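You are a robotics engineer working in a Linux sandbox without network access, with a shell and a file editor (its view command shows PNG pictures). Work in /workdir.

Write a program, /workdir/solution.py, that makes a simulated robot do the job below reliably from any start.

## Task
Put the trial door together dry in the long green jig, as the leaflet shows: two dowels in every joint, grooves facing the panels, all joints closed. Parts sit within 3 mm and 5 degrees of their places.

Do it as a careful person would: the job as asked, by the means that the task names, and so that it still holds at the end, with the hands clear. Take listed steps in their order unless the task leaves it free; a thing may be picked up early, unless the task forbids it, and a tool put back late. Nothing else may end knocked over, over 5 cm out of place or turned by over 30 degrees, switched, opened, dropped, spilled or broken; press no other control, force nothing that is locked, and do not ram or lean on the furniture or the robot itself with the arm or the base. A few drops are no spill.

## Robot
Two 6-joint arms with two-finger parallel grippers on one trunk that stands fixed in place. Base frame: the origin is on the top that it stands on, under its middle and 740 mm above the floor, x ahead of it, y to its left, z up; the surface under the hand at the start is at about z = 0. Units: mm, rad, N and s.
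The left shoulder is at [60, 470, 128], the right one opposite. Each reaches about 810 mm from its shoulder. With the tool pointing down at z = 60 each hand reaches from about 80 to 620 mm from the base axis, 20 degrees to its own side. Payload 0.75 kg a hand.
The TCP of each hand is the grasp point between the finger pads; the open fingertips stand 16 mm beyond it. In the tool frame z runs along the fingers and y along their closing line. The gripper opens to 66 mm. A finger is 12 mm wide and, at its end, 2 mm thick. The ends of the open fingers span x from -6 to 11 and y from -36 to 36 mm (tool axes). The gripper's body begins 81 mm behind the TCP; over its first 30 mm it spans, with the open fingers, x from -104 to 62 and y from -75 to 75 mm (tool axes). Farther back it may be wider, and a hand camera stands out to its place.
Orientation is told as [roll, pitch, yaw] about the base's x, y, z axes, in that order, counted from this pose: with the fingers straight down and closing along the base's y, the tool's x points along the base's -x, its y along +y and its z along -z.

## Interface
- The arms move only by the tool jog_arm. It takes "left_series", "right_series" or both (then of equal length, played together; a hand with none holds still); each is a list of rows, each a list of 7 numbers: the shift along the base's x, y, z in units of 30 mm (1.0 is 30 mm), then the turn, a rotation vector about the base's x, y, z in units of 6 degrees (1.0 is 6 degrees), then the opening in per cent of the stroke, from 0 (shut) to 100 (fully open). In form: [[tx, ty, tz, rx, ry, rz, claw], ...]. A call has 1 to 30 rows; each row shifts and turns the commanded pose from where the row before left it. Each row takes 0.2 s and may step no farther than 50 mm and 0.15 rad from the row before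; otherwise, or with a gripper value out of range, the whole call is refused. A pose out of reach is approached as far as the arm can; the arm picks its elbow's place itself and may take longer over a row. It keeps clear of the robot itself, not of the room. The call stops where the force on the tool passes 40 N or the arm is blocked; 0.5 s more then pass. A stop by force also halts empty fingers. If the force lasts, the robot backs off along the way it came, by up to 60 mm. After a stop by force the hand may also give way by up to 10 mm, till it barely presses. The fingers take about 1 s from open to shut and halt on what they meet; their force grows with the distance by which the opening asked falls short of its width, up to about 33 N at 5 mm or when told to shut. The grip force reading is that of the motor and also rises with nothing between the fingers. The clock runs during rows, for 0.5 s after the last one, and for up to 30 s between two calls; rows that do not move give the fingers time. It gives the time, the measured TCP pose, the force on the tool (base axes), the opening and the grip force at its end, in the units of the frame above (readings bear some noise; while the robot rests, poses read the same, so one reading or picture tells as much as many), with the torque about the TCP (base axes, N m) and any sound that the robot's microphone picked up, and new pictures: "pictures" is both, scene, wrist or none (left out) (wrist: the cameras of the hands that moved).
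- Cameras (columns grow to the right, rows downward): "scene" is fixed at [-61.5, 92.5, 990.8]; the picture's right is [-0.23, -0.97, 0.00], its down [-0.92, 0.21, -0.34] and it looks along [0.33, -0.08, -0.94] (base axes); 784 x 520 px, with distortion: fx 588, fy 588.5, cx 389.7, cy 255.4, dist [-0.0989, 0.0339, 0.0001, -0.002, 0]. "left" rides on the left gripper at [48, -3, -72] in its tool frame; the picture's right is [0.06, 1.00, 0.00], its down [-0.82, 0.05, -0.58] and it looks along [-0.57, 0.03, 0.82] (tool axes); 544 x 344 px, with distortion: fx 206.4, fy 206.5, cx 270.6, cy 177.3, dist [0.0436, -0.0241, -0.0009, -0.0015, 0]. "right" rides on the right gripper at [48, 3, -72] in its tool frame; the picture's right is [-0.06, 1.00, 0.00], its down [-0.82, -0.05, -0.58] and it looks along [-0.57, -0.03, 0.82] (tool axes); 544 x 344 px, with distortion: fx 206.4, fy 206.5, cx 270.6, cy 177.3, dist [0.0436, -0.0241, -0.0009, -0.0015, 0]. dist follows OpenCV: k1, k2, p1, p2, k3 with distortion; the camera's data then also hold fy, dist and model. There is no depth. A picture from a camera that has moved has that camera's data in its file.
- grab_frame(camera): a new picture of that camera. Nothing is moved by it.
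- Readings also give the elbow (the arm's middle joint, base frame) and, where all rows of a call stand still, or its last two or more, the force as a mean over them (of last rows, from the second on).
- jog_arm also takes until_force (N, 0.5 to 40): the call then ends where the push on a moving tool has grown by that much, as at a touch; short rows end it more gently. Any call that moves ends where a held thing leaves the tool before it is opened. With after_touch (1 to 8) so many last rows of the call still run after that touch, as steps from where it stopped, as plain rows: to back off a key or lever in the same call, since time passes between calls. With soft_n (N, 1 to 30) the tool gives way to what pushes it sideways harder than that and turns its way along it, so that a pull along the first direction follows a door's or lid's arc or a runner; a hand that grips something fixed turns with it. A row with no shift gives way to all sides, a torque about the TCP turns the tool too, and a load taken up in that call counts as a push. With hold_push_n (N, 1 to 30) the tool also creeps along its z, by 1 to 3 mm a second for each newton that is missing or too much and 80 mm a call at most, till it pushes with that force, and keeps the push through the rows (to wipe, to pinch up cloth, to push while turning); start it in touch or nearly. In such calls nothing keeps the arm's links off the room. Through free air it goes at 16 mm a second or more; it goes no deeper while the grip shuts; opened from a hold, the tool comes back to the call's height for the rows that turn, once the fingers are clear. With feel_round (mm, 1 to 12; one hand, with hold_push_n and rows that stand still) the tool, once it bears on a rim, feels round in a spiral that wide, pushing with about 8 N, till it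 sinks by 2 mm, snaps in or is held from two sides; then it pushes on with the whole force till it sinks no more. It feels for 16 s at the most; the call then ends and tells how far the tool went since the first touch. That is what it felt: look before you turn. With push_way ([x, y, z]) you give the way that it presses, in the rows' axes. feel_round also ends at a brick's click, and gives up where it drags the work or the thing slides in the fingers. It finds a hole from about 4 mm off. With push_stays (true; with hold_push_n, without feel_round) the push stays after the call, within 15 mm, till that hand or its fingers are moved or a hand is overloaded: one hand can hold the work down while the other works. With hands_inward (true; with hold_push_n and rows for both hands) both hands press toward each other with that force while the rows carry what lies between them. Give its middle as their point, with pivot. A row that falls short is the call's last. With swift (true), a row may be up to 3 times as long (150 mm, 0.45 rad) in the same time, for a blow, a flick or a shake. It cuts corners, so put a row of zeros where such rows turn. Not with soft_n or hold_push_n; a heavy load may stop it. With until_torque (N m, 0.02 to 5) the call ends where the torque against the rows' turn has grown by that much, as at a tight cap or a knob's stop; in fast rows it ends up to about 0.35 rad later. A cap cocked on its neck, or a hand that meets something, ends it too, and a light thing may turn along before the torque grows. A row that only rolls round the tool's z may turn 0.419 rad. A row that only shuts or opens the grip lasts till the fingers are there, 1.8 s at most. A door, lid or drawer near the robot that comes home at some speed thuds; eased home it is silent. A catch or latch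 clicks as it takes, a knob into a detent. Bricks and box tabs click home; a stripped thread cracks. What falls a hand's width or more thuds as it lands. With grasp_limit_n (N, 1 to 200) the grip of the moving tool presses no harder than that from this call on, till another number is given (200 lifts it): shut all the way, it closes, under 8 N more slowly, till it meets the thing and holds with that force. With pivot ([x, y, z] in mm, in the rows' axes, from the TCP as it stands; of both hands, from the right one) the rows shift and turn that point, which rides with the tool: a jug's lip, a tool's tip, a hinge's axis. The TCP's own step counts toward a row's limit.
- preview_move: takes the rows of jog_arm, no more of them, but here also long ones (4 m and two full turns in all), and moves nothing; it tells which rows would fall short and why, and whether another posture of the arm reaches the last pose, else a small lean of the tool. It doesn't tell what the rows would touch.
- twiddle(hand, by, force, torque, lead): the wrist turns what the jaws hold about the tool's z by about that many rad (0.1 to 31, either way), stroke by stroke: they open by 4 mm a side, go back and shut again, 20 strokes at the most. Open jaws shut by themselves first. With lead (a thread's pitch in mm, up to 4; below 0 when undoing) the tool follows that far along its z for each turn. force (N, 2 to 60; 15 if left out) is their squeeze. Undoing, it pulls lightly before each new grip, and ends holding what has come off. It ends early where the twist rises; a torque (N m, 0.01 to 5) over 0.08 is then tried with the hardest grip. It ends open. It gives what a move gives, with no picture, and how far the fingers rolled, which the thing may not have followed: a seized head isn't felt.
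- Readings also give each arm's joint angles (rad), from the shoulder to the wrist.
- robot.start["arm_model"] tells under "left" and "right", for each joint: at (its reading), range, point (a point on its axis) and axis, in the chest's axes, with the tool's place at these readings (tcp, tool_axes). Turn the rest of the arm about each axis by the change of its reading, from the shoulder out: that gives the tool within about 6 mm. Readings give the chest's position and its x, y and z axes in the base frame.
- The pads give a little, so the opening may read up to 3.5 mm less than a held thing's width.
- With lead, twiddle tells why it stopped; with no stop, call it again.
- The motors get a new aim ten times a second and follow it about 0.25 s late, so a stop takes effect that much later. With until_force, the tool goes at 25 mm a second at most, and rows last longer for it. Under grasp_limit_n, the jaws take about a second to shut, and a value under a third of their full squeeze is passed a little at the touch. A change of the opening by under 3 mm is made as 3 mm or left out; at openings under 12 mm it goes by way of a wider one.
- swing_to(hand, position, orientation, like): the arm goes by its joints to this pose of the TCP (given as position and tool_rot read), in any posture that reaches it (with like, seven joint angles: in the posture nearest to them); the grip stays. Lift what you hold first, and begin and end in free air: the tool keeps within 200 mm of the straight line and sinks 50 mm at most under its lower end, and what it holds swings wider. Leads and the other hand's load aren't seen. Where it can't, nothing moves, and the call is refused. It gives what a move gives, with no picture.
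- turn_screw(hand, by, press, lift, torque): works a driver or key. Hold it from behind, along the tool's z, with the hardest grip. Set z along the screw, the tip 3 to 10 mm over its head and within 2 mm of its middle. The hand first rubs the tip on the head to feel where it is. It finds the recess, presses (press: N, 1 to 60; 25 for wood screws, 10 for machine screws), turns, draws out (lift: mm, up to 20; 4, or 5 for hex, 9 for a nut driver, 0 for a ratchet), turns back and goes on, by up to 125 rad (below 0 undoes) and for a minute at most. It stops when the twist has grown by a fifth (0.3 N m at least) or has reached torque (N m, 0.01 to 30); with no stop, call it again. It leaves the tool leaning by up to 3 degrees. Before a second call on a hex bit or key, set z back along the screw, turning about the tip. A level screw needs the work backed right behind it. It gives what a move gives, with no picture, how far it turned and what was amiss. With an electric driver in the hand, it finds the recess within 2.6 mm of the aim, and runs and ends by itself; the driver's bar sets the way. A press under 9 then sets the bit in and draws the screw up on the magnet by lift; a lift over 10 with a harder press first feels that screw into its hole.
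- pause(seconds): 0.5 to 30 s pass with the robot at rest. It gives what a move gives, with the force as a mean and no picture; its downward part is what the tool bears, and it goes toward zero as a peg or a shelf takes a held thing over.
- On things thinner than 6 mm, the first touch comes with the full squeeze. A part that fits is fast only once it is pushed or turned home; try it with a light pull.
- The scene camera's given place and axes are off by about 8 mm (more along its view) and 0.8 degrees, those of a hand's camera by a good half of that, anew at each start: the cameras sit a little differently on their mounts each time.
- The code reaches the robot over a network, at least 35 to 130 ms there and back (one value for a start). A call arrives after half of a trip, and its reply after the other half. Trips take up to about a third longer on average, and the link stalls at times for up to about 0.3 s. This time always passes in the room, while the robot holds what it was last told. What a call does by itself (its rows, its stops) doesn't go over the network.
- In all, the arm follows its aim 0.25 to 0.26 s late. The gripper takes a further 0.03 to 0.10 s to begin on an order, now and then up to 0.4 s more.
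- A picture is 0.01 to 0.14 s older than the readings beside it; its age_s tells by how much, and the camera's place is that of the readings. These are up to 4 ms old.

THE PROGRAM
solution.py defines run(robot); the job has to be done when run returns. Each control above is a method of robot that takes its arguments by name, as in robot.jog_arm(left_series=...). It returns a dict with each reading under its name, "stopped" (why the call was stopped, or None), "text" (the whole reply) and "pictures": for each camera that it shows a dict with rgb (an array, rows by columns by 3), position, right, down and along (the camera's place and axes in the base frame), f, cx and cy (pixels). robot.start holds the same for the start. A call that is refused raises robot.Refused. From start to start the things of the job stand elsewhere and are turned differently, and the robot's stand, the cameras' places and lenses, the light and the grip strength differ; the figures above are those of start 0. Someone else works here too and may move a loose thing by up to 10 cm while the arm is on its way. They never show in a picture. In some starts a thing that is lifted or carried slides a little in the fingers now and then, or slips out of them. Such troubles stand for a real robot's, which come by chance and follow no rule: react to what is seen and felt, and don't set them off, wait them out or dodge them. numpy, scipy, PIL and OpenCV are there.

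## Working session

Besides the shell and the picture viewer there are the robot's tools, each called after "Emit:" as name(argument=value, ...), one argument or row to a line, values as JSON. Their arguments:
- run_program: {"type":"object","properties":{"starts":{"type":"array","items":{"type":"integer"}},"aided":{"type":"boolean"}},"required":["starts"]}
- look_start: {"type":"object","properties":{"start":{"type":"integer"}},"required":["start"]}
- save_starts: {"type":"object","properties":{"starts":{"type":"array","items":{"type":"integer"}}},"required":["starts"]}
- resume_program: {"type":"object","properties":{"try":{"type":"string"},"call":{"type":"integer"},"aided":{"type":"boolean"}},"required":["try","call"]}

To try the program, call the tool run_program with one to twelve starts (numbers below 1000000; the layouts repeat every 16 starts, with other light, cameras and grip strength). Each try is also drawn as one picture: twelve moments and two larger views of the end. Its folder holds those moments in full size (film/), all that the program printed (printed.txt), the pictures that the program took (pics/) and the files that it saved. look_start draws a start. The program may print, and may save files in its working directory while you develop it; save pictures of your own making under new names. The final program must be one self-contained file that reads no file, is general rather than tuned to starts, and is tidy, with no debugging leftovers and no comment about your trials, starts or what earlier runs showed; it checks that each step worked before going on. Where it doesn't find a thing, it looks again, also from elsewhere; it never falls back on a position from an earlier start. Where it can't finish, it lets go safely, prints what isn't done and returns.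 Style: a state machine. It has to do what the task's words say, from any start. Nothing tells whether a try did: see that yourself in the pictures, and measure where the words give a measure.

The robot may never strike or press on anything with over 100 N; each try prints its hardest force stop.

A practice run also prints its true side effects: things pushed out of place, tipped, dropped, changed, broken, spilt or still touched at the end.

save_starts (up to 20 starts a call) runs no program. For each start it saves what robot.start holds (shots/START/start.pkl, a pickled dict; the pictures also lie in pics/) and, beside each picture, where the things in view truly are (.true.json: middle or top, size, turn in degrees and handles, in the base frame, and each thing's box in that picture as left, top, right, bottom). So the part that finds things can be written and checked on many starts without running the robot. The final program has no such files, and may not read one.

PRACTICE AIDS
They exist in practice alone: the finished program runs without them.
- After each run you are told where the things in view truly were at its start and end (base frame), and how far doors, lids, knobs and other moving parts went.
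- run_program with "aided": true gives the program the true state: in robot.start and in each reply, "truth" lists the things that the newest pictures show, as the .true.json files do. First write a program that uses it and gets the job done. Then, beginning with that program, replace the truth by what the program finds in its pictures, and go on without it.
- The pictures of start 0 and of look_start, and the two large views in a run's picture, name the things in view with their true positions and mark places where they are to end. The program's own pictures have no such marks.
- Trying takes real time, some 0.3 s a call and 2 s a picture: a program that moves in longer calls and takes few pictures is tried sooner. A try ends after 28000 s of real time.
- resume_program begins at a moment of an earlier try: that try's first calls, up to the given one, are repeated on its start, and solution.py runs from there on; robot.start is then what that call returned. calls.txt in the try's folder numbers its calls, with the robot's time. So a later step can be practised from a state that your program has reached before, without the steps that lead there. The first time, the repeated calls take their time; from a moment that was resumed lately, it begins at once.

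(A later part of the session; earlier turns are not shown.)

```bash
cd /workdir && sed -n 1,370p src/f_job.py
```

```text
# ----------------------------------------------------------------------------------- the job

HOME = {"left": pose((350, 460, 300), pointing(-45)), "right": pose((340, -540, 300), pointing(60))}
SLIDE_HEIGHT = 27.0  # above its seat, at which a part is slid onto its neighbour
APPROACH = 13.0  # the gap up to which a part is carried before it is aimed by sight

# How far a part is likely to shift and turn, in its own axes: in the fingers between two looks, and off its seat.
HELD_PLAY = np.array([0.003, 0.12, 0.2, 0.003, 1e-4, 1e-4])
SEATED_PLAY = {LOWER_RAIL: (0.2, 0.5, 0.05, 1e-4, 1e-4, 3e-4), DOWEL: (0.1, 0.1, 0.5, 0.01, 0.01, 1e-4),
               STILE: (0.15, 0.15, 0.25, 0.005, 0.008, 0.004), MUNTIN: (0.15, 0.15, 0.25, 0.005, 0.008, 0.004),
               PANEL: (0.3, 1, 0.4, 0.003, 0.008, 0.003), UPPER_RAIL: (1.2, 0.6, 0.8, 0.004, 0.008, 0.004)}

# The state that mends it when a state goes wrong, and how often a state is entered for one piece at the most.
REMEDIES = {"take_stock": "survey", "choose": "search", "reach": "search", "grasp": "let_go", "hoist": "carry",
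            "slide": "back_off", "poise": "back_off", "lower": "lift", "push": "lift", "clasp": "let_go",
            "press": "revisit", "check": "regrip", "regrip": "let_go", "straighten": "let_go"}
PATIENCE = {"poise": 30, "lower": 30, "lift": 30, "check": 14}

# Where the left hand looks round from, counted from the jig's middle, with heading and tilt.  The right mirrors it.
OUTLOOKS = (((-40, 170, 260), 0, 0), ((60, 290, 290), -90, 0), ((-10, 170, 270), 50, 0), ((-80, 130, 140), 0, 20),
            ((-30, 150, 120), -70, 0), ((0, 170, 200), -90, 30), ((110, 190, 260), -20, 0))


class Piece:
    """A place in the door: what goes there, on which piece it sits and where, and which hand puts it there."""

    def __init__(self, name, shape, hand, support, seat, sideways=0):
        self.name, self.shape, self.hand, self.support, self.seat = name, shape, hand, support, seat
        self.sideways = sideways  # it is slid in from its own +y (1) or -y (-1), so that groove and panel meet
        self.body = self.grip = None
        self.entry = {LOWER_RAIL: JIG_TOP - JIG_FLOOR, PANEL: GROOVE_DEEP, UPPER_RAIL: DOWEL_LONG - UPRIGHT_BORE,
                      DOWEL: support and support.shape.size[2] - seat[2, 3]}.get(shape, DOWEL_LONG - RAIL_BORE)


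def next_aim(likeliest, misses, spread):
    """The offset from its seat at which a part is likeliest to enter, after it has not at these."""
    offsets = likeliest + np.mgrid[-16:17, -16:17, -8:9].reshape(3, -1).T * np.divide(spread, 4)
    odds = (1 + norm((offsets - likeliest) / spread, axis=1) ** 2 / 3) ** -2.5
    for miss in misses:
        odds *= 1 - 0.85 * np.exp(-norm(offsets - miss, axis=1) ** 2)
    return offsets[odds.argmax()]


def leaflet(jig, first_side):
    """The pieces in the leaflet's order.

    Uprights and panels, whose order is free, begin on the given side.  The uprights come up once
    more before the top rail, to be checked for leaning.
    """
    rail = Piece("bottom rail", LOWER_RAIL, "left", jig, pose(JIG_FLOOR * Z))
    groove = RAIL_HIGH - GROOVE_DEEP
    filling = [Piece("right stile", STILE, "left", rail, pose((0, JOINTS[2], RAIL_HIGH))),
               Piece("right panel", PANEL, "right", rail, pose((0, JOINTS[2] / 2, groove))),
               Piece("muntin", MUNTIN, "left", rail, pose((0, JOINTS[1], RAIL_HIGH))),
               Piece("left panel", PANEL, "right", rail, pose((0, JOINTS[0] / 2, groove))),
               Piece("left stile", STILE, "left", rail, pose((0, JOINTS[0], RAIL_HIGH)) @ HALF_TURN)]
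    lower, upper = [], []
    for upright, hand in zip(filling[::-2], ("left", "left", "right")):
        for y in sorted(HOLES, reverse=hand == "right"):
            bore = pose(upright.seat[:3, 3] + y * Y)
            lower.append(Piece("dowel under the " + upright.name, DOWEL, hand, rail, raised(bore, -RAIL_BORE)))
            upper.append(Piece("dowel in the " + upright.name, DOWEL, hand, upright,
                               inv(upright.seat) @ raised(bore, UPRIGHT_LONG - UPRIGHT_BORE)))
    top = Piece("top rail", UPPER_RAIL, "right", rail, pose((RAIL_HIGH + UPRIGHT_LONG) * Z))
    filling = filling[::-SIDE[first_side]]
    for piece in filling[1:]:
        piece.sideways = -SIDE[first_side] * round(piece.seat[1, 1])
    for panel in filling[1::2]:
        panel.seat[1, 3] += 0.7 * SIDE[first_side]
    return [rail, *lower, *filling, *upper, *filling[::2], top]


class Job:
    """The state machine.  Each state is a method that returns the name of the next one."""

    def __init__(self, robot):
        self.rig = Rig(robot)
        self.world = self.rig.world
        self.state, self.trouble, self.visits = "survey", None, Counter()
        self.todo, self.done, self.misses, self.pictures, self.watched = [], [], [], [], {}
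        self.jig = self.rack = self.piece = self.part = self.hand = None

    def run(self):
        while self.state:
            self.visits[self.state] += 1
            if self.visits[self.state] > PATIENCE.get(self.state, 7):
                self.state = "give_up"
            if self.state != 'take_stock': save(self, '%s %s t=%.0f' % (self.state, self.piece and self.piece.name, self.rig.reply['time_s']))
            try:
                self.state = getattr(self, self.state)()
            except (Trouble, self.rig.robot.Refused) as trouble:
                log('TROUBLE', self.state, trouble)
                lost = self.holding() and not self.pinched()
                self.state, self.trouble = "let_go" if lost else REMEDIES.get(self.state, self.state), str(trouble)

    # -- looking

    def outlooks(self, hand):
        """The poses to look round from; each time that they are used again they differ."""
        middle, side = self.world.place(self.jig)[:3, 3] * (1, 1, 0), SIDE[hand]
        again = (0, 1, -1)[(self.visits["survey"] + self.visits["search"] - 1) % 3]
        return [pose(middle + np.multiply(place, (1, side, 1)) + 15 * again * X, pointing((heading + 10 * again) * side, tilt))
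                for place, heading, tilt in OUTLOOKS]

    def look(self, cameras, seated=()):
        """Takes pictures, and fits the jig, the rack and these seated bodies to them."""
        pictures = [self.rig.picture(camera) for camera in cameras]
        shares = [agreement(self.world, pictures, body) for body in (self.jig, self.rack)]
        shares += [self.refit(pictures, body) for body in seated]
        log('  look', np.round(shares, 2))
        return pictures

    def refit(self, pictures, body):
        """Fits a seated body, which may have been pushed a little.  Tells the share of its outline that is found."""
        steady = body.shape in (LOWER_RAIL, DOWEL)
        return track(self.world, pictures, body, np.divide(SEATED_PLAY[body.shape], 4), steady=steady)

    def watch(self, hand, target, other_poses):
        """Puts a hand's camera where it sees a point from the front, out of the other arm's way."""
        world, side = self.world, SIDE[hand]
        space = Space(self.rig, hand, other_poses=[world.tool(OTHER[hand]), *other_poses], opening=66.0)
        last, there = self.watched.get(hand, (np.inf, None))
        if norm(target - last) < 30 and span(world.tool(hand), there) < 15 and space.room(there) > 10:
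            return
        views = product((180, 210, 250, 300, 360), (45, 33, 57, 22, 70, 12), (72, 60, 82, 48), (12, 34))
        for distance, swing, slant, dip in sorted(views, key=lambda v: v[0] + 2 * abs(v[1] - 45) + 2 * abs(v[2] - 72)):
            heading = (swing - 90) * side
            sight, axes = pointing(heading, slant)[:, 2] * distance, pointing(heading, slant - dip)
            T = pose(target - sight - axes @ world.mount[hand].value[:3, 3], axes)
            if space.room(T, 5) > 20 and world.cast(target - sight, sight[None])[0][0] > 1 - 45 / distance:
                log('  watch', hand, distance, swing, slant, dip)
                self.rig.arms[hand].opening, self.watched[hand] = 66.0, (target, T)
                return self.rig.travel(hand, T)
        raise Trouble("there is no place to watch from")

    def make_way(self, hand, poses):
        """Sends the other arm home if it is in the way of these poses."""
        other = OTHER[hand]
        if Space(self.rig, other, floor=0.0, ignore=self.world.bodies, other_poses=poses).room(self.world.tool(other)) < 15:
            self.rig.travel(other, HOME[other])

    # -- the piece in hand

    def seat(self, piece=None):
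        piece = piece or self.piece
        return self.world.place(piece.support.body) @ piece.seat

    def hover(self, gap):
        """The part's pose at a gap from where it first meets the door."""
        side = self.piece.sideways
        if not side:
            return self.seat() @ pose((self.piece.entry + gap) * Z)
        return self.seat() @ pose((0, side * (gap + 4), SLIDE_HEIGHT + 2)) @ turn(-3.5 * DEG * side * X, self.lip())

    def poised(self):
        """The pose from which the shoulder alone lowers the part to where it is likeliest to enter the door."""
        piece, way = self.piece, self.rig.effects(self.hand, self.in_tool())[:, 1]
        gap = np.clip(self.height() - piece.entry, 4, 5.5)
        sunk = 3.5 if (piece.shape, piece.support.shape) == (DOWEL, LOWER_RAIL) else 0.5
        lean, half = np.zeros(3), piece.shape.size[1] / 2
        if piece.shape is UPPER_RAIL:
            lean[:2] = np.mean([apply(self.world.place(p.body) - self.seat(p), UPRIGHT_LONG * Z)[:2]
                                for p in self.done[-3:]], 0)
        x, y, ends = next_aim(lean, self.misses, (0.9, 0.6 if half > WIDE else 0.9, half / 300))
        aim = shifted(self.seat(), np.array([x, y, piece.entry - sunk, 0, 0, ends / half]))
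        return shifted(aim, way / way[2] * (gap + sunk))

    def lip(self):
        """The point of the part that first meets the door."""
        return -self.piece.sideways * self.piece.shape.size[1] / 2 * Y

    def in_tool(self, point=(0, 0, 0)):
        return apply(self.part.place.value, point)

    def pinch(self):
        """The point of the part that lies between the fingers."""
        return apply(inv(self.world.place(self.part)) @ self.world.tool(self.hand), FINGERTIP - 4 * Z) * (0, 1, 1)

    def neighbours(self):
        """The seated bodies round the present piece's place, from the bottom up."""
        piece = self.piece
        return [p.body for p in dict.fromkeys(self.done) if p is not piece and (p.shape, piece.shape) != (DOWEL, DOWEL)
                and abs((inv(self.seat()) @ self.seat(p))[1, 3]) < (p.shape.size[1] + piece.shape.size[1]) / 2 + 20]

    def miss(self, goal, point=(0, 0, 0)):
        """By how much a point of the part, and its axes, are off a pose, in the jig's axes."""
        off = difference(self.world.place(self.part) @ pose(point), goal @ pose(point))
        return (off.reshape(2, 3) @ self.world.place(self.jig)[:3, :3]).ravel()

    def height(self):
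        return self.miss(self.seat())[2]

    def holding(self):
        return self.part is not None and self.part.bearer == self.hand

    def pinched(self):
        return abs(self.rig.width(self.hand) - self.piece.shape.size[0] + 1) < 2.2

    def tool_for(self, place):
        return place @ inv(self.part.place.value)

    def look_at_door(self):
        """Fits the seated part and its neighbours, from both hands."""
        share = self.refit(self.look([OTHER[self.hand], self.hand], self.neighbours()), self.part)
        log('  look door', round(share, 2)); save(self)
        return share

    def look_at_load(self, slack=1.0, alone=False):
        """Fits the held part, which may have slid in the fingers."""
        if not self.pinched():
            raise Trouble("the part has left the hand")
        pictures = self.look([self.hand]) if alone else self.look([OTHER[self.hand], self.hand], self.neighbours())
        share = track(self.world, pictures, self.part, slack * HELD_PLAY, self.pinch())
        log('  look load', round(share, 2)); save(self)
        if self.piece.shape is UPPER_RAIL: log('  tops', [apply(self.world.place(p.body) - self.seat(p), UPRIGHT_LONG * Z) for p in self.done[-3:]])

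    def nudge(self, goal, point, limits):
        """Moves the part unseen till it should be within limits of a pose."""
        for attempt in range(8):
            if (np.abs(self.miss(goal(), point)) < np.multiply(limits, 1 + 0.06 * attempt)).all():
                return
            self.rig.nudge(self.hand, self.tool_for(goal()), self.in_tool(point), limits)
            log('   nudge', fd(self.miss(goal(), point)))

    def settle(self, goal, point, leeway):
        """Moves the part till it is seen near a pose, which is reckoned anew after each look."""
        _, long, high = self.piece.shape.size
        limits = np.r_[leeway, 1.5, np.minimum((min(3 / long, 2.5 / high), 2.5 / high, 1.1 / long), 0.025)]
        for attempt in range(5):
            self.nudge(goal, point, limits)
            self.look_at_load()
            log('  align', fd(self.miss(goal(), point)))
            if (np.abs(self.miss(goal(), point)) < limits * (1.2 + 0.15 * attempt)).all():
                return
        if norm(self.miss(goal(), point)[:2]) > 2.5:
            raise Trouble("the part cannot be brought into line")

    def bring(self, goal, point, leeway):
        """Moves the empty hand straight to a pose, till a point of it is within so much of its place."""
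        self.rig.go(self.hand, goal, step=7)
        for _ in range(5):
            if (np.abs(apply(goal, point) - apply(self.world.tool(self.hand), point)) < leeway).all():
                return
            self.rig.nudge(self.hand, goal, point, (*leeway, 0.025, 0.025, 0.025))

    def close_on(self, place):
        """Grips the part, taking it to be at this place."""
        rig, world, hand = self.rig, self.world, self.hand
        self.bring(place @ self.piece.grip, FINGERTIP, (0.8, 0.8, 1))
        rig.jaws(hand, 0.0)
        log('  width', rig.width(hand), rig.reply[hand + '_gripper_force'])
        if not self.pinched():
            raise Trouble("the fingers did not close on the part")
        held, pinch = inv(world.tool(hand)) @ world.place(self.part), self.pinch()
        held = turn(np.cross(held[:3, 0], Y * np.sign(held[1, 0])), apply(held, pinch)) @ held
        held[1, 3] -= apply(held, pinch)[1]
        world.put(self.part, hand, held, (0.3, 0.4, 0.4, 0.01, 0.01, 0.008), pinch)

    def grip_top(self):
        """Closes the fingers on the seated part's top, where it would be if the part stood plumb."""
        top = self.piece.shape.size[2] * Z
        axes = self.attend(top)
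        place = raised(self.seat(), self.height())
        self.piece.grip = inv(place) @ pose(apply(place, top - 12 * Z), axes) @ pose(-FINGERTIP)
        self.rig.jaws(self.hand, self.piece.shape.size[0] + 20)
        self.close_on(place)

    def choose_grip(self, hand, sources):
        """One of the part's poses, and a pose of the tool in its axes that suits it there and at its seat."""
        shape, side, places = self.piece.shape, SIDE[hand], (self.hover(APPROACH), self.seat())
        space = Space(self.rig, hand, 5.0, [self.part], [HOME[OTHER[hand]]], shape.size[0] + 16)
        facing = HALF_TURN if self.seat()[0, 0] < 0 else np.eye(4)
        depths = {DOWEL: (11,), LOWER_RAIL: (13,)}.get(shape, (20, 16, 12))
        offsets = [y for y in (0, 5, -5, 15, 30, 40, 46) if abs(y) < max(shape.size[1] / 2 - 12, 1)]
        best, least = (None, None), np.inf
        for depth, offset, tilt in product(depths, offsets, range(0, 63, 3)):
            cost = tilt + abs(offset) - depth
            grip = facing @ pose((0, offset * side, shape.size[2] - depth), pointing(-90 * side, tilt)) @ pose(-FINGERTIP)
            if cost >= least or (shape.distance(apply(grip, HAND_BALLS[:, :3])) < HAND_BALLS[:, 3] + 3).any():
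                continue
            cost += 2 * max(48 - inverse(hand, places[0] @ grip)[2] / DEG, 0)
            later = min(space.room(place @ grip, 7) for place in places)
            for source in sources:
                room = min(later, *(space.room(raised(source @ grip, up), 4) for up in (0, 25, 50)))
                if room > -1 and cost + 4 * max(5 - room, 0) < least:
                    best, least = (source, grip), cost + 4 * max(5 - room, 0)
                    log('  grip', hand, depth, offset, tilt, round(room, 1), round(inverse(hand, places[0] @ grip)[2] / DEG))
        return best

    # -- states

    def survey(self):
        """Finds the jig and the rack, and learns the arms' errors while the hands look round."""
        rig, world = self.rig, self.world
        for hand in SIDE:
            if world.tool(hand)[2, 3] < 280:
                rig.play({hand: [raised(rig.arms[hand].aim, up) for up in (20, 40, 60)]})
            rig.swing(hand, inverse(hand, HOME[hand]))
        pictures, world.bodies = [rig.picture(camera) for camera in ("scene", *SIDE)], []
        for shape in (JIG, RACK):
            if not find_standing(world, pictures[:self.visits["survey"]], [shape], 1, (10, 30, 3, 0.003, 0.003, 0.05)):
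                raise Trouble("the jig or the dowel rack is not seen")
        self.jig, self.rack = fixed = list(world.bodies)
        for body in fixed:
            if world.place(body)[0, 0] < 0:
                world.turn_about(body)
        place, self.rack.shape = world.place(self.jig), FULL_RACK
        world.put(self.rack, self.jig, inv(place) @ world.place(self.rack), (2, 10, 2, 0.003, 0.003, 0.01))
        world.put(self.jig, None, place, (18, 18, 2, 0.003, 0.003, 0.02))
        for outlooks in zip(*map(self.outlooks, SIDE)):
            rig.free_move({hand: rig.line(hand, [outlook]) for hand, outlook in zip(SIDE, outlooks)})
            pictures += [rig.picture(hand) for hand in SIDE]
        for views in (pictures[3::2], pictures[4::2]):
            world.see_fingers(views[0])
            score = calibrate(world, [world.mask(view) for view in views], fixed)
            log('calibrated', round(score, 2))
            if score < 0.55:
                raise Trouble("a hand's camera does not find the jig")
        eye = world.scene.value[:3, 3]
        sights = [unit(T[:3, 3] - eye) for T in (place, world.place(self.jig))]
        world.scene.value = turn(np.cross(*sights), eye) @ world.scene.value
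        world.fade(world.scene, 0.0, np.diag(np.square([8, 8, 14, 0.012, 0.012, 0.012])))
        self.pictures = [world.mask(picture) for picture in pictures if picture.told[2, 3] > 300]

        def shift_rack(count):  # the row of dowels also fits a place or two along
            self.rack.place.value = self.rack.place.value @ pose(count * RACK_PITCH * Y)
            return agreement(world, self.pictures[1:], self.rack, need=np.inf), count

        shift = world.best_of(shift_rack, range(-2, 3))
        score = calibrate(world, pictures[:1], fixed)
        log('rack', shift, 'scene', round(score, 2))
        rig.take(rig.reply)
        return "take_stock"

    def take_stock(self):
        """Finds the parts, and tells the rails apart by their bores and the uprights by their grooves."""
        rig, world, pictures = self.rig, self.world, self.pictures
        rails = find_standing(world, pictures, [UPPER_RAIL, LOWER_RAIL], 2)
        uprights = find_standing(world, pictures, [ANY_UPRIGHT], 3)
        panels = find_standing(world, pictures, [PANEL], 2)
        if len(rails + uprights + panels) < 7:
            raise Trouble("not all parts are seen")
        floor = RAIL_HIGH - GROOVE_DEEP
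        bores = [min(shade(world, pictures, rail, [(0, y + d, floor) for d in HOLES], 8 * Y) for y in JOINTS)
                 for rail in rails]
        rails[int(np.argmin(bores))].shape = LOWER_RAIL
        rig.take(rig.reply)
        top = np.mean([apply(world.place(body), UPRIGHT_LONG * Z) for body in uprights], 0)
        for place, heading, tilt in (((0, -45, 50), 60, 0), ((0, 10, 50), -90, 25)):
            rig.travel("left", pose(top + place, pointing(heading, tilt)))
            pictures.append(rig.picture("left"))
            world.observe(pictures[-1], self.jig)
        world.bodies = [body for body in world.bodies if body not in uprights]
        uprights = find_standing(world, pictures, [ANY_UPRIGHT], 3)
        if len(uprights) < 3:
            raise Trouble("not all uprights are seen")
        ends = np.array([[shade(world, pictures, body, [(0, y, UPRIGHT_LONG - z) for z in range(10, 100, 10)], 4.5 * X)
                          for y in (WIDE / 2, -WIDE / 2)] for body in uprights])
        log('bores', np.round(bores, 2), 'ends', np.round(ends, 2).tolist())
        for body, (ahead, behind) in zip(uprights, ends):
            body.shape = MUNTIN if max(ahead, behind) == ends.max(1).min() else STILE
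            if behind < ahead:
                world.turn_about(body)
        rig.take(rig.reply)
        log('jig', fmt(world.place(self.jig)), [world.errors[h][0].value / DEG for h in SIDE])
        log('\n'.join('%s %s' % (b.shape.size, fmt(inv(world.place(self.jig)) @ world.place(b))) for b in world.bodies[1:]))
        self.rack.shape, self.pictures = RACK, []
        for y, *_ in FULL_RACK.pegs:
            world.add(DOWEL, pose((0, y, RACK_FLOOR)), (0.2, 0.2, 0.3, 0.005, 0.005, 1e-4), self.rack)
```

```bash
cd /workdir && sed -n 371,730p src/f_job.py
```

```text
        jig = Piece("jig", JIG, None, None, np.eye(4))
        jig.body = self.jig
        self.visits, self.todo = Counter(), leaflet(jig, "left" if world.place(self.jig)[1, 3] > 25 else "right")
        return "choose"

    def choose(self):
        """Picks the next piece, a part for it, and the way to grip that part."""
        world = self.world
        if not self.todo:
            return "finish"
        self.piece = piece = self.todo[0]
        self.part, self.hand = piece.body, piece.hand
        if piece.body:
            return "revisit"
        spare = [b for b in world.bodies if b.shape is piece.shape and b.bearer in (None, self.rack)]
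        if not spare:
            return "search"
        self.part = max(spare, key=lambda b: world.place(b)[:3, 1] @ self.seat()[:3, 1] if piece.shape is STILE else
                        world.place(b)[1, 3] * (SIDE[piece.hand] if piece.shape is DOWEL else 1))
        source = world.place(self.part)
        sources = [source] + [source @ HALF_TURN] * (piece.shape is not STILE)
        for hand in (piece.hand, OTHER[piece.hand]):
            source, piece.grip = self.choose_grip(hand, sources)
            if source is not None:
                if source is not sources[0]:
                    world.turn_about(self.part)
                self.hand = piece.hand = hand
                return "reach"
        raise Trouble("there is no way to grip the part")

    def reach(self):
        """Brings the open hand over the part and looks at it from close by."""
        rig, world, hand, part, grip = self.rig, self.world, self.hand, self.part, self.piece.grip
        self.make_way(hand, [raised(world.place(part) @ grip, up) for up in (0, 60)] + [self.hover(APPROACH) @ grip])
        rig.arms[hand].opening = part.shape.size[0] + 16
        rig.travel(hand, raised(world.place(part) @ grip, 45))
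        play = {DOWEL: (0.01, 0.01, 0.01, 1e-4, 1e-4, 0), PANEL: (0.5, 0.3, 0.3, 0.001, 0.004, 0.004)}
        share = track(world, self.look([hand]), part, play.get(part.shape, (0.3, 0.3, 0.05, 3e-4, 0.001, 0.002)))
        log('  look part', round(share, 2)); save(self)
        if share < (0.2 if part.shape is DOWEL else 0.55):
            raise Trouble("the part is not where it was")
        return "grasp"

    def grasp(self):
        self.close_on(self.world.place(self.part))
        return "hoist"

    def hoist(self):
        """Lifts the part straight out of its holder, and clear of the leaflet."""
        rig, hand = self.rig, self.hand
        start, space = self.world.tool(hand), Space(rig, hand)
        for up in range(55, 200, 15):
            if space.gaps(raised(start, up))[:len(FIXTURES)].min() > 10 or space.room(raised(start, up + 15)) < -100:
                break
        rig.go(hand, raised(start, 36), step=6)
        rig.go(hand, raised(start, up))
        self.look_at_load(2, alone=True)
        log('  held', up, fd(difference(self.piece.grip @ self.part.place.value, np.eye(4))))
        return "carry"

    def carry(self):
        """Takes the part to the door, and the other hand to where it can watch."""
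        poses = [self.tool_for(self.hover(APPROACH)), self.tool_for(self.seat())]
        self.make_way(self.hand, poses)
        self.rig.travel(self.hand, poses[0])
        self.rig.relax(self.hand)
        self.watch(OTHER[self.hand], apply(self.hover(0), self.lip() / 2), poses)
        self.look_at_load(2)
        log('  held', fd(difference(self.piece.grip @ self.part.place.value, np.eye(4))))
        return "slide" if self.piece.sideways else "poise"

    def slide(self):
        """Slides the part's lower end onto its neighbour; as the hand goes on, the upper end follows."""
        rig, hand, lip = self.rig, self.hand, self.lip()
        lifted, top = pose(SLIDE_HEIGHT * Z), lip + 150 * Z
        aside = pose((0, 0, 2.5, -2.5, 0, 5, -5)[self.visits["slide"] - 1] * X)

        def check_lip():
            self.look_at_load(3)
            log('  slid', fd(self.miss(self.seat() @ lifted, lip)), fd(self.miss(self.seat() @ lifted, top))[:2], rig.force(hand))
            if self.miss(self.seat(), lip)[:3] @ self.seat()[:3, 1] * self.piece.sideways > 2:
                raise Trouble("the panel does not find the groove")

        self.settle(lambda: aside @ self.hover(5), lip, (0.9, 1.5))
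        path = rig.line(hand, [self.tool_for(aside @ self.hover(-9))], step=0.25)
        rig.sweep(hand, path, self.in_tool(lip), (2.8, 0), pace=0.5)
        log('  slid blind', fd(self.miss(self.seat() @ lifted, lip)), rig.force(hand))
        check_lip()
        goal = self.seat() @ lifted @ turn(0.6 * X * rotvec(inv(self.seat()) @ self.world.place(self.part)), top)
        rig.sweep(hand, rig.line(hand, [self.tool_for(goal @ pose(unit(lip)))], step=0.7), self.in_tool(top), (1, 0))
        check_lip()
        return "poise"

    def poise(self):
        """Aims the part at its seat."""
        leeways = {LOWER_RAIL: (0.8, 0.8), UPPER_RAIL: (0.35, 0.6), PANEL: (0.8, 0.9), DOWEL: (0.4, 0.4)}
        self.settle(self.poised, 0 * Z, leeways.get(self.piece.shape, (0.5, 0.5)))
        return "lower"

    def lower(self):
        """Lowers the part onto the door, and bears on it and rocks it there to make it enter."""
        rig, hand, piece = self.rig, self.hand, self.piece
        rig.sweep(hand, rig.sink(hand, self.in_tool(), self.height() - piece.entry + 3), self.in_tool())
        log('  lower', fd(self.miss(self.seat())), rig.force(hand))
        self.misses.append(self.miss(self.seat())[[0, 1, 5]] * (1, 1, piece.shape.size[1] / 2))
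        for sway, force in ((0, 6), (1.2, 4.5)):
            rig.sweep(hand, rig.sink(hand, self.in_tool(), 0.5), self.in_tool(), (sway, sway), force)
            log('  lower', sway, fd(self.miss(self.seat())), rig.force(hand))
            if self.height() < piece.entry - 1.8:
                return "push"
        raise Trouble("the part does not enter")

    def push(self):
        """Pushes the part on as far as the grip allows, and sees that it has not just slid in the fingers."""
        rig, hand, shape = self.rig, self.hand, self.piece.shape
        if shape is DOWEL:
            rig.sweep(hand, rig.sink(hand, FINGERTIP, 0.5), FINGERTIP, force=8)
        for _ in range(4 * (shape is not DOWEL)):
            before = self.height()
            if before < 1.5:
                break
            path = rig.line(hand, [self.tool_for(raised(self.seat(), max(before - 4, 0)))], step=1)
            rig.sweep(hand, path, FINGERTIP, (0, 1 if shape is PANEL else 2), 4 if shape is PANEL else 7)
            log('  pushed', fd(self.miss(self.seat())), fd(self.miss(self.seat(), self.pinch()))[:2], rig.force(hand))
            if self.height() > before - 1:
                break
        rig.relax(hand)
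        if shape is not DOWEL:
            self.look_at_load(3)
            log('  seen', fd(self.miss(self.seat())))
            if not -3 < self.height() < self.piece.entry - 1:
                raise Trouble("the part does not enter")
        if shape in (STILE, MUNTIN, UPPER_RAIL):
            self.stand_plumb()
        return "release"

    def stand_plumb(self):
        self.nudge(lambda: raised(self.seat(), self.height()), self.pinch(), (0.5, 0.5, 3, 0.05, 0.05, 0.05))

    def release(self):
        rig, world, hand, piece = self.rig, self.world, self.hand, self.piece
        height, spread = max(self.height(), 0), np.array(SEATED_PLAY[piece.shape])
        rig.jaws(hand, piece.shape.size[0] + 14)
        if piece.shape is not DOWEL:
            spread[2:5] += 2, 0.005, 0.003
        world.put(self.part, piece.support.body, raised(piece.seat, height), spread)
        piece.body = self.part
        rig.go(hand, raised(world.tool(hand), 20 if piece.shape is DOWEL else 34), step=10)
        if piece.shape is DOWEL and piece.support.shape is not LOWER_RAIL:
            self.look_at_door()
            log('  stands', fd(self.miss(self.seat())), fd(difference(self.world.place(piece.support.body), self.seat(piece.support))))
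        if piece.shape is UPPER_RAIL and height > piece.entry - GROOVE_DEEP:
            return "clasp"
        return "press" if piece.shape is DOWEL else "check"

    def clasp(self):
        """Shuts the fingers over the top rail and each stile, which brings the two flush, and draws the rail on."""
        rig, world = self.rig, self.world
        for y in JOINTS[::2]:
            axes, hand = self.attend(np.array([0, y, RAIL_HIGH])), self.hand
            log('  ends', [round(self.miss(self.seat(), v * Y)[2], 1) for v in JOINTS], fd(self.miss(self.seat())))
            rig.jaws(hand, THICK + 20)
            self.bring(pose(apply(self.seat(), 0.95 * y * Y - 7 * Z), axes) @ pose(-FINGERTIP), FINGERTIP, (0.7, 2, 1.5))
            rig.jaws(hand, 0.0)
            log('  width', rig.width(hand), apply(inv(self.seat()) @ world.tool(hand), FINGERTIP))
            rig.sweep(hand, rig.sink(hand, FINGERTIP, 2), FINGERTIP, (0, 1.5), 14)
            log('  clasped', apply(inv(self.seat()) @ world.tool(hand), FINGERTIP), rig.force(hand))
            rig.relax(hand)
            rig.jaws(hand, THICK + 20)
            rig.go(hand, raised(world.tool(hand), 90), step=12)
            self.look_at_door()
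            log('  ends', [round(self.miss(self.seat(), v * Y)[2], 1) for v in JOINTS], fd(self.miss(self.seat())))
        return "press"

    def press(self):
        """Presses the part home with the fingertips; the top rail is walked down by its ends in turn."""
        shape, steps = self.piece.shape, [(0, 0)]
        if shape is UPPER_RAIL:
            heights = [height for height in (10, 7.5, 4, 0, 0) if height < max(self.height() - 1, 1)]
            steps = zip(cycle(JOINTS[::-2]), heights)
        for y, height in steps:
            top = np.array([0, y, shape.size[2]])
            self.bear_on(top, self.touch(top), height)
        return "check"

    def attend(self, spot):
        """Brings the hand that reaches it most steeply over a point of the seated part.  Tells the tool's axes."""
        rig, shape = self.rig, self.piece.shape
        top = apply(raised(self.seat(), self.height() + 4), spot)
        ways = product(range(0, 60, 3), [self.hand] if shape is DOWEL else SIDE)
        for tilt, hand in sorted(ways, key=lambda way: way[0] + 10 * (way[1] != self.hand)):
            goal = pose(top, pointing(-90 * SIDE[hand], tilt)) @ pose(-FINGERTIP)
            if inverse(hand, goal)[2] > 50 * DEG:
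                break
        self.hand = hand
        if span(self.world.tool(hand), goal) > 45:
            poses = [raised(goal, up) for up in (20, -25)]
            self.make_way(hand, poses)
            rig.arms[hand].opening = shape.size[0] + 20
            rig.travel(hand, poses[0])
            self.watch(OTHER[hand], top - shape.size[2] / 2 * Z, poses)
            self.look_at_door()
        return goal[:3, :3]

    def touch(self, spot):
        """Sets the fingertips on a point of the part.  Tells their point of touch."""
        rig, world, shape, axes = self.rig, self.world, self.piece.shape, self.attend(spot)
        top = apply(raised(self.seat(), self.height()) if shape is DOWEL else world.place(self.part), spot)
        hand, tip = self.hand, FINGERTIP + X * min(-30 * axes[2, 0], 3.5 if shape is DOWEL else 5)
        rig.jaws(hand, 7.0 if shape.size[0] == THICK else 0.0)
        way = rig.effects(hand, tip)[:3, 1]
        self.bring(pose(top + 4 * way / way[2], axes) @ pose(-tip), tip, (0.6, 0.8 if shape is DOWEL else 1.5, 1.5))
        rig.sweep(hand, rig.sink(hand, tip, (apply(world.tool(hand), tip) - top)[2]), tip)
        return tip

    def bear_on(self, spot, tip, wanted):
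        """Presses harder and harder till a point of the part is down to a height, or sinks no more near its seat.

        The fingertips sway so that the dowels do not jam, and steer so that the door stays plumb.
        """
        rig, world, hand, shape = self.rig, self.world, self.hand, self.piece.shape
        lean = self.miss(self.seat(), spot)[:2] * (shape is not DOWEL)
        aim = np.append(apply(world.tool(hand), tip)[:2] - lean, apply(self.seat(), spot)[2])
        off, (stray, drift), home = apply(world.tool(hand), tip) - aim, np.zeros((2, 2)), False
        hardest = 25 + min(self.visits["press"], 4)
        for force in (10, 14, 18, 21, 24, *[hardest] * (9 if shape is UPPER_RAIL else 5)):
            before = off[2]
            path = [rig.steer(hand, tip, np.append(-np.clip(stray, -2, 2) - drift * force, -0.5))]
            rig.sweep(hand, path, tip, {DOWEL: (0.8, 1.1), UPPER_RAIL: (0, 2.5)}.get(shape, (0, 1.6)), force)
            off = apply(world.tool(hand), tip) - aim
            stray = off[:2] - np.clip(off[:2], -0.4, 0.4)
            drift = np.clip(drift + 0.5 * (off[:2] - lean - np.clip(off[:2] - lean, -0.7, 0.7)) / force, -0.2, 0.2)
            lean = lean - np.clip(lean, -2, 2)
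            log('  press', hand, round(tip[0], 1), spot[1], force, off, rig.force(hand))
            home = off[2] < wanted + 0.8 or (before - 0.35 < off[2] < 3 and force > 15)
            if home:
                break
        if off[2] > -3.5:
            rig.sweep(hand, [rig.steer(hand, tip, np.append(-np.clip(off[:2], -2, 2) - drift * 5, 0))], tip, force=5)
            sunk = self.miss(self.seat(), spot)[2] - max(off[2] - 0.5, 0) * (not home or wanted > 0)
            change = turn(-X * sunk / (2 * spot[1]), -spot * Y) if spot[1] else pose(-sunk * Z)
            self.part.place.value = self.part.place.value @ change
        rig.relax(hand)
        log('  left at', apply(world.tool(hand), tip) - aim)
        rig.sweep(hand, rig.sink(hand, tip, -8), tip)
        rig.go(hand, raised(world.tool(hand), 12 + max(before - off[2], 0) * (off[2] < -3.5)), step=8)
        if off[2] < -3.5:
            raise Trouble("the fingers found nothing to press on")
        if not home:
            raise Trouble("the part does not go home")

    def revisit(self):
        """Brings both hands back to a piece that is already in the door."""
        self.attend(self.piece.shape.size[2] * Z)
        return "check"

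    def check(self):
        """Measures how the part sits, and ticks the piece off if it is home and plumb."""
        piece, shape = self.piece, self.piece.shape
        share = 1 if shape is DOWEL else self.look_at_door()
        off = self.miss(self.seat(), shape.size[2] * Z)
        log('  RESULT', piece.name, fd(off), round(share, 2))
        if share < 0.4 or off[2] < -3:
            raise Trouble("the part is not seen in its place")
        if piece not in self.done and off[2] + abs(off[3]) * shape.size[1] / 2 > (2.5 if shape is PANEL else 1.8):
            self.trouble = "the part is not home"
            beside_bore = (shape, piece.support.shape) == (DOWEL, LOWER_RAIL) and abs(off[2] - 10.3) < 1.3
            if beside_bore or shape in (LOWER_RAIL, PANEL):
                raise Trouble(self.trouble)
            return "press"
        leeway = 1.0 if piece in self.done else 1.5 if shape is UPPER_RAIL else 2.0
        if shape in (STILE, MUNTIN, UPPER_RAIL) and max(abs(off[:2])) > leeway + 0.5 * self.visits["straighten"]:
            self.trouble = "the part leans"
            return "straighten"
        self.done.append(self.todo.pop(0))
        self.visits, self.misses = Counter(), []
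        rail = self.done[0]
        rail.seat[1, 3] = rail.body.place.value[1, 3]
        for seated in self.done:
            self.world.put(seated.body, seated.support.body, seated.seat.copy(), SEATED_PLAY[seated.shape])
        return "choose"

    def straighten(self):
        """Grips the part's top and rocks it, less and less, about where it stands plumb."""
        self.grip_top()
        rig, hand = self.rig, self.hand
        self.look_at_load(2)
        self.stand_plumb()
        sway = (min(4.5 + 1.5 * self.visits["straighten"], 9), 2)
        rig.sweep(hand, [self.world.q[hand]], FINGERTIP, sway, 6, pace=0.6, fade=48)
        rig.relax(hand)
        log('  rocked', fd(self.miss(self.seat(), self.pinch())))
        self.stand_plumb()
        return "release"

    # -- states that mend

    def lift(self):
        """Lifts the part just off the door, to be aimed anew."""
        self.rig.relax(self.hand)
        self.rig.go(self.hand, raised(self.world.tool(self.hand), self.piece.entry + 6 - self.height()), step=3)
        self.look_at_load(3)
        return "back_off" if self.visits["lift"] % 8 == 0 else "poise"

    def back_off(self):
        """Takes the part off the door the way it came."""
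        tool, goal = self.world.tool(self.hand), self.tool_for(self.hover(APPROACH))
        self.rig.go(self.hand, raised(tool, goal[2, 3] - tool[2, 3]), goal, step=4)
        return "carry"

    def regrip(self):
        """Takes hold again of a part that sits amiss."""
        self.grip_top()
        return "lift"

    def let_go(self):
        """Opens the hand and draws it back."""
        rig, world, hand, piece = self.rig, self.world, self.hand, self.piece
        if piece.body and self.holding():
            return "release"
        rig.jaws(hand, piece.shape.size[0] + 20)
        rig.go(hand, raised(world.tool(hand), 90 if piece.body and piece.shape is UPPER_RAIL else 45), step=10)
        return "revisit" if piece.body else "search"

    def search(self):
        """Looks for the part anew, from more and more places."""
        rig, world, pictures = self.rig, self.world, []
        if self.part in world.bodies:
            world.bodies.remove(self.part)
        self.part = self.piece.body = None
        for outlooks in ((0, 1), (2, 6)):
            for hand in SIDE:
                for T in [self.outlooks(hand)[k] for k in outlooks] + [HOME[hand]]:
                    if Space(rig, hand, opening=66.0).room(T) > 20:
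                        rig.arms[hand].opening = 66.0
                        rig.travel(hand, T)
                        pictures.append(rig.picture(hand))
            pictures.append(rig.picture("scene"))
            found = find_standing(world, pictures, [self.piece.shape])
            rig.take(rig.reply)
            if found:
                return "choose"
        raise Trouble("the part cannot be found")

    def give_up(self):
        print("Not done:", self.todo and self.todo[0].name, "-", self.trouble)

    def finish(self):
        for hand in SIDE:
            self.rig.travel(hand, HOME[hand])


def run(robot):
    Job(robot).run()
```

```bash
cd /workdir && cat dev/go.py dev/rec.py dev/mk.py dev/dbg.py dev/ed.py dev/lq dev/lr dev/z.py dev/sh.py; ls dev runs | head -150; df -h /workdir /tmp
```

```text
@recorded
def run(robot):
    if 'RESUME' in globals():
        job=resume(robot)
        if 'time_s' in robot.start: job.rig.take(robot.start)
    else: job=Job(robot)
    try: job.run()
    finally:
        print('state',job.state,job.piece and job.piece.name,'done',len(job.done))


import pickle, time, traceback, io, base64, zlib
np.set_printoptions(precision=2,suppress=True,linewidth=200)
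_LOG=open('log.txt','w')
_REC=[]
_BASE=[0]
def ncall(): return _BASE[0]+len(_REC)-1
def log(*a): print('[%d]'%ncall(),*a,file=_LOG,flush=True)
def fmt(T): return '%s %s'%(np.round(T[:3,3],1),np.round(Rotation.from_matrix(T[:3,:3]).as_euler('xyz',degrees=True),2))
def fd(d): return np.round(np.r_[d[:3],d[3:]/DEG],2)
def extra(t): return [l for l in t.split('\n') if not l.startswith(('left_','right_','chest','time_s')) and 'joints allow' not in l]
class Recorder:
    def __init__(s,robot): s._r=robot; s.start=robot.start; s.Refused=robot.Refused; _REC.append(('start',{},robot.start))
    def __getattr__(s,n):
        def f(**k):
            r=getattr(s._r,n)(**k); _REC.append((n,k,r))
            if r.get('stopped'): log('STOP',r['stopped'][:150])
            return r
        return f
class _P(pickle.Pickler):
    def persistent_id(s,o):
        if isinstance(o,Recorder): return 'ROBOT'
        if isinstance(o,Shape) or (isinstance(o,type) and o.__module__==Shape.__module__):
            return next(k for k,v in globals().items() if v is o)
def dumps(o):
    b=io.BytesIO(); _P(b).dump(o); return zlib.compress(b.getvalue(),1)
_CK={}
def save(o,name=''):
    _CK[ncall()]=dumps(o); log('CHECKPOINT',name)
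def resume(robot):
    class U(pickle.Unpickler):
        def persistent_load(s,k): return robot if k=='ROBOT' else globals()[k]
    _BASE[0]=RESUME[0]
    return U(io.BytesIO(zlib.decompress(base64.b64decode(RESUME[1])))).load()
def _pack():
    out=[]
    for n,k,r in _REC:
        r=dict(r); r['pictures']={c:dict(p,rgb=cv2.imencode('.png',np.ascontiguousarray(p['rgb']))[1]) for c,p in (r.get('pictures') or {}).items()}
        out.append((n,k,r))
    for name,o in (('rec',out),('ck',(_BASE[0],_CK))):
        b=pickle.dumps(o)
        for i in range(0,len(b),30000000): open('%s.%02d'%(name,i//30000000),'wb').write(b[i:i+30000000])
def recorded(main):
    def run(robot):
        t0=time.time()
        try: main(Recorder(robot))
        except Exception: log(traceback.format_exc()); print(traceback.format_exc()[-300:])
        log('real',time.time()-t0); _pack()
    return run
"""mk.py script [try call]: builds solution.py from src, the recorder and a dev script."""
import sys,glob,pickle,base64
s=''.join(open(f).read() for f in sorted(glob.glob('/workdir/src/[a-z]_*.py')))
if len(sys.argv)>1:
    s+=open('/workdir/dev/rec.py').read()+open(sys.argv[1]).read()
if len(sys.argv)>2:
    ck=pickle.loads(b''.join(open(f,'rb').read() for f in sorted(glob.glob(f'/workdir/runs/{sys.argv[2]}/ck.*'))))[1]; n=int(sys.argv[3])
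    s+='\nRESUME=(%d,%r)\n'%(n,base64.b64encode(ck[n]))
open('/workdir/solution.py','w').write(s); compile(s,'solution','exec')
import sys,pickle,glob,time
exec(''.join(open(f).read() for f in sorted(glob.glob('/workdir/src/[a-z]_*.py'))))
np.set_printoptions(precision=2,suppress=True,linewidth=200)
def toolof(d,h): return pose(d[h+'_position'],Rotation.from_euler('xyz',d[h+'_tool_rot']).as_matrix()@TOOL_DOWN)
def picof(d,c):
    return Picture(c,d['pictures'][c],d)
def worldof(d):
    return World(picof(d,'scene').told,{h:inv(toolof(d,h))@picof(d,h).told for h in SIDE},{h:read_posture(d,h) for h in SIDE})
def sheet(ims,c,name='/workdir/pics/a.png'):
    H=max(i.shape[0] for i in ims);W=max(i.shape[1] for i in ims)
    ims=[cv2.copyMakeBorder(i,0,H-i.shape[0],0,W-i.shape[1],0) for i in ims]
    while len(ims)%c: ims.append(ims[0]*0)
    cv2.imwrite(name,np.vstack([np.hstack(ims[i:i+c]) for i in range(0,len(ims),c)])[:,:,::-1])
def overlay(w,p,sc=2,bodies=None):
    im=p.rgb.copy(); im[~p.free]=im[~p.free]//2+np.uint8([0,0,60])
    im=cv2.resize(im,None,fx=sc,fy=sc,interpolation=cv2.INTER_CUBIC)
    for b in bodies or w.bodies:
        P=w.outline(p,b)[0]; q=np.round((p.pixels(apply(w.view(p,b)[0],P))+.5)*sc-.5).astype(int); [cv2.circle(im,(int(a),int(b)),int(sc//3),(255,0,255),-1) for a,b in q]
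    return im
def loadrec(run):
    R=pickle.load(open(f'/workdir/runs/{run}/rec.pkl','rb')); out=[]; last=None
    for n,k,r in R:
        if 'time_s' in r: last=r
        d=dict(last); d.update(call=n,args=k,text=r['text'],pictures={c:dict(p,rgb=cv2.imdecode(p['rgb'],1)) for c,p in r['pictures'].items()}); out.append(d)
    return out
def extra(t): return [l for l in t.split('\n') if not l.startswith(('left_','right_','chest','time_s')) and 'joints allow' not in l]
import io,zlib
def fmt(T): return '%s %s'%(np.round(T[:3,3],1),np.round(Rotation.from_matrix(T[:3,:3]).as_euler('xyz',degrees=True),2))
def fd(d): return np.round(np.r_[d[:3],d[3:]/DEG],2)
def unpack(run,name):
    return pickle.loads(b''.join(open(f,'rb').read() for f in sorted(glob.glob(f'/workdir/runs/{run}/{name}.*'))))
class Run:
    """A recorded try: r[call] is the reply, r.pic(call) the picture, r.state(call) the last checkpoint up to that call."""
    def __init__(s,name):
        s.R=unpack(name,'rec'); s.base,s.ck=unpack(name,'ck')
    def __getitem__(s,n):
        i=n-s.base; c,k,r=s.R[i]; last=next(x[2] for x in s.R[i::-1] if 'time_s' in x[2])
        return dict(last,call=c,args=k,text=r['text'],pictures={c:dict(p,rgb=cv2.imdecode(p['rgb'],1)) for c,p in r['pictures'].items()})
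    def pics(s,a=0,b=10**6): return [i+s.base for i,x in enumerate(s.R) if x[0]=='grab_frame' and a<=i+s.base<=b]
    def pic(s,n,w=None):
        d=s[n]; p=picof(d,list(d['pictures'])[0]); return w.mask(p) if w else p
    def state(s,n):
        class U(pickle.Unpickler):
            def persistent_load(s,k): return None if k=='ROBOT' else globals().get(k,Job)
        return U(io.BytesIO(zlib.decompress(s.ck[max([k for k in s.ck if k<=n] or [min(s.ck)])]))).load()
def crop(im,c,half,sc=1):
    c=(np.array(c)*sc).astype(int); h=(np.array(half)*sc).astype(int)
    im=cv2.copyMakeBorder(im,h[1],h[1],h[0],h[0],0); c=np.clip(c,0,np.array(im.shape[1::-1])-2*h)
    return im[c[1]:c[1]+2*h[1],c[0]:c[0]+2*h[0]]
def label(im,t):
    im=np.ascontiguousarray(im); cv2.putText(im,str(t),(3,14),0,.5,(0,255,255),1); return im
def sub(f,a,b):
    f='/workdir/src/'+f; s=open(f).read(); assert s.count(a)==1,(f,a,s.count(a)); open(f,'w').write(s.replace(a,b))
def between(f,a,b,new):
    """replace from the start of a up to the start of b"""
    f='/workdir/src/'+f; s=open(f).read(); assert s.count(a)==1,(f,a,s.count(a)); i=s.index(a); j=s.index(b,i+1) if b else len(s); open(f,'w').write(s[:i]+new+s[j:])
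#!/bin/bash
# lq run from to: terse log
/workdir/dev/lr $1 $2 $3 130 | grep -v ' fit \|lead\|nudge\| grip\| look\|width\| watch\|## [cglprs][ahroeul][aeilorswc]' 
#!/bin/bash
# lr run from to [width]: log lines between two calls
grep -v 'CHECKPOINT $' /workdir/runs/$1/log.txt | sed 's/np.float64//g; s/CHECKPOINT/##/; s/  */ /g' | awk -v a=$2 -v b=$3 -F'[][]' '/^\[[0-9]+\]/{n=$2} n>=a && n<=b' | cut -c1-${4:-170}
"""z.py cols scale half run:call[o][@z] ...: crops round the present seat (o = overlay)"""
exec(open('/workdir/dev/dbg.py').read())
ims=[]; sc=float(sys.argv[2]); half=int(sys.argv[3]); R={}
for a in sys.argv[4:]:
    if ':' in a: name,a=a.split(':')
    a,*z=a.split('@'); r=R.setdefault(name,None) or Run(name); R[name]=r
    n=int(a.rstrip('o')); j=r.state(n); w=j.world; p=r.pic(n,w)
    im=overlay(w,p,sc) if a.endswith('o') else cv2.resize(p.rgb,None,fx=sc,fy=sc,interpolation=cv2.INTER_CUBIC)
    cam=w.camera(p)[0]; pt=np.array([0,0,float(z[0]) if z else 25.])+j.lip()
    c=p.pixels(apply(inv(cam)@j.seat(),pt)); im=crop(im,c,(half,half),sc)
    if cam[2,1]>0: im=im[::-1,::-1]
    ims.append(label(im,name[-1]+':'+str(n)))
sheet(ims,int(sys.argv[1]))
"""sh.py run cols scale call... : overlays of the world as it stood after each picture (call suffixed r = raw)"""
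exec(open('/workdir/dev/dbg.py').read()); exec(open('/workdir/dev/x0.py').read())
r=Run(sys.argv[1]); ims=[]; sc=float(sys.argv[3])
for a in sys.argv[4:]:
    a,*c=a.split(':'); n=int(a.rstrip('r')); p=r.pic(n)
    if a.endswith('r'): im=cv2.resize(p.rgb,None,fx=sc,fy=sc,interpolation=cv2.INTER_CUBIC)
    else:
        s=r.state(n); w=getattr(s,'w',None) or s.world; w.mask(p); im=overlay(w,p,sc)
    if c: c=list(map(int,c[0].split(','))); im=crop(im,c[:2],c[2:],sc)
    ims.append(label(im,n))
sheet(ims,int(sys.argv[2]))
dev:
dbg.py
dow.py
dumpstock.py
e1.py
e2.py
e3.py
e4.py
ed.py
f1.py
f2.py
givefit.py
go.py
jt.py
kin0.py
lead.py
leadfit.py
lean.py
lg
lib0.py
low.py
lq
lr
mk.py
mkstock.py
model0.py
mont.py
moves.py
ov.py
par
par2
plot.py
pr.py
rec.py
sh.py
sid.py
t_cal.py
t_find.py
t_plan.py
t_stock.py
t_survey.py
tip.py
tp
util.py
vis0.py
x0.py
x1.py
x2.py
x2lib.py
x3.py
x4.py
x5.py
z.py

runs:
002_start0
003_start0
004_start0
005_start0
005_start9
006_start0
006_start6
006_start9
007_start0
007_start1
007_start10
007_start11
007_start14
007_start2
007_start3
007_start4
007_start5
007_start6
007_start7
007_start8
008_start0
009_start0
010_start0
011_start0
012_start0
013_start0
014_start0
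015_start0
015_start1
015_start7
016_start0
016_start1
016_start2
016_start7
017_start7
018_start7
019_start0
019_start1
019_start2
019_start3
019_start4
019_start5
019_start6
019_start7
020_start2
021_start2
022_start2
023_start2
024_start2
024_start3
025_start2
025_start3
026_start2
026_start6
027_start0
027_start1
027_start10
027_start11
027_start14
027_start2
027_start3
027_start4
027_start5
027_start6
027_start8
027_start9
028_start0
028_start1
028_start10
028_start11
028_start2
028_start3
028_start4
028_start5
028_start6
028_start7
028_start8
028_start9
029_start0
029_start1
029_start12
029_start13
029_start15
029_start2
029_start3
029_start4
029_start5
029_start6
029_start7
029_start8
030_start1
030_start3
031_start1
031_start12
031_start15
Filesystem      Size  Used Avail Use% Mounted on
/dev/vda        252G  5.2G   77G   7% /
/dev/vda        252G  5.2G   77G   7% /
```

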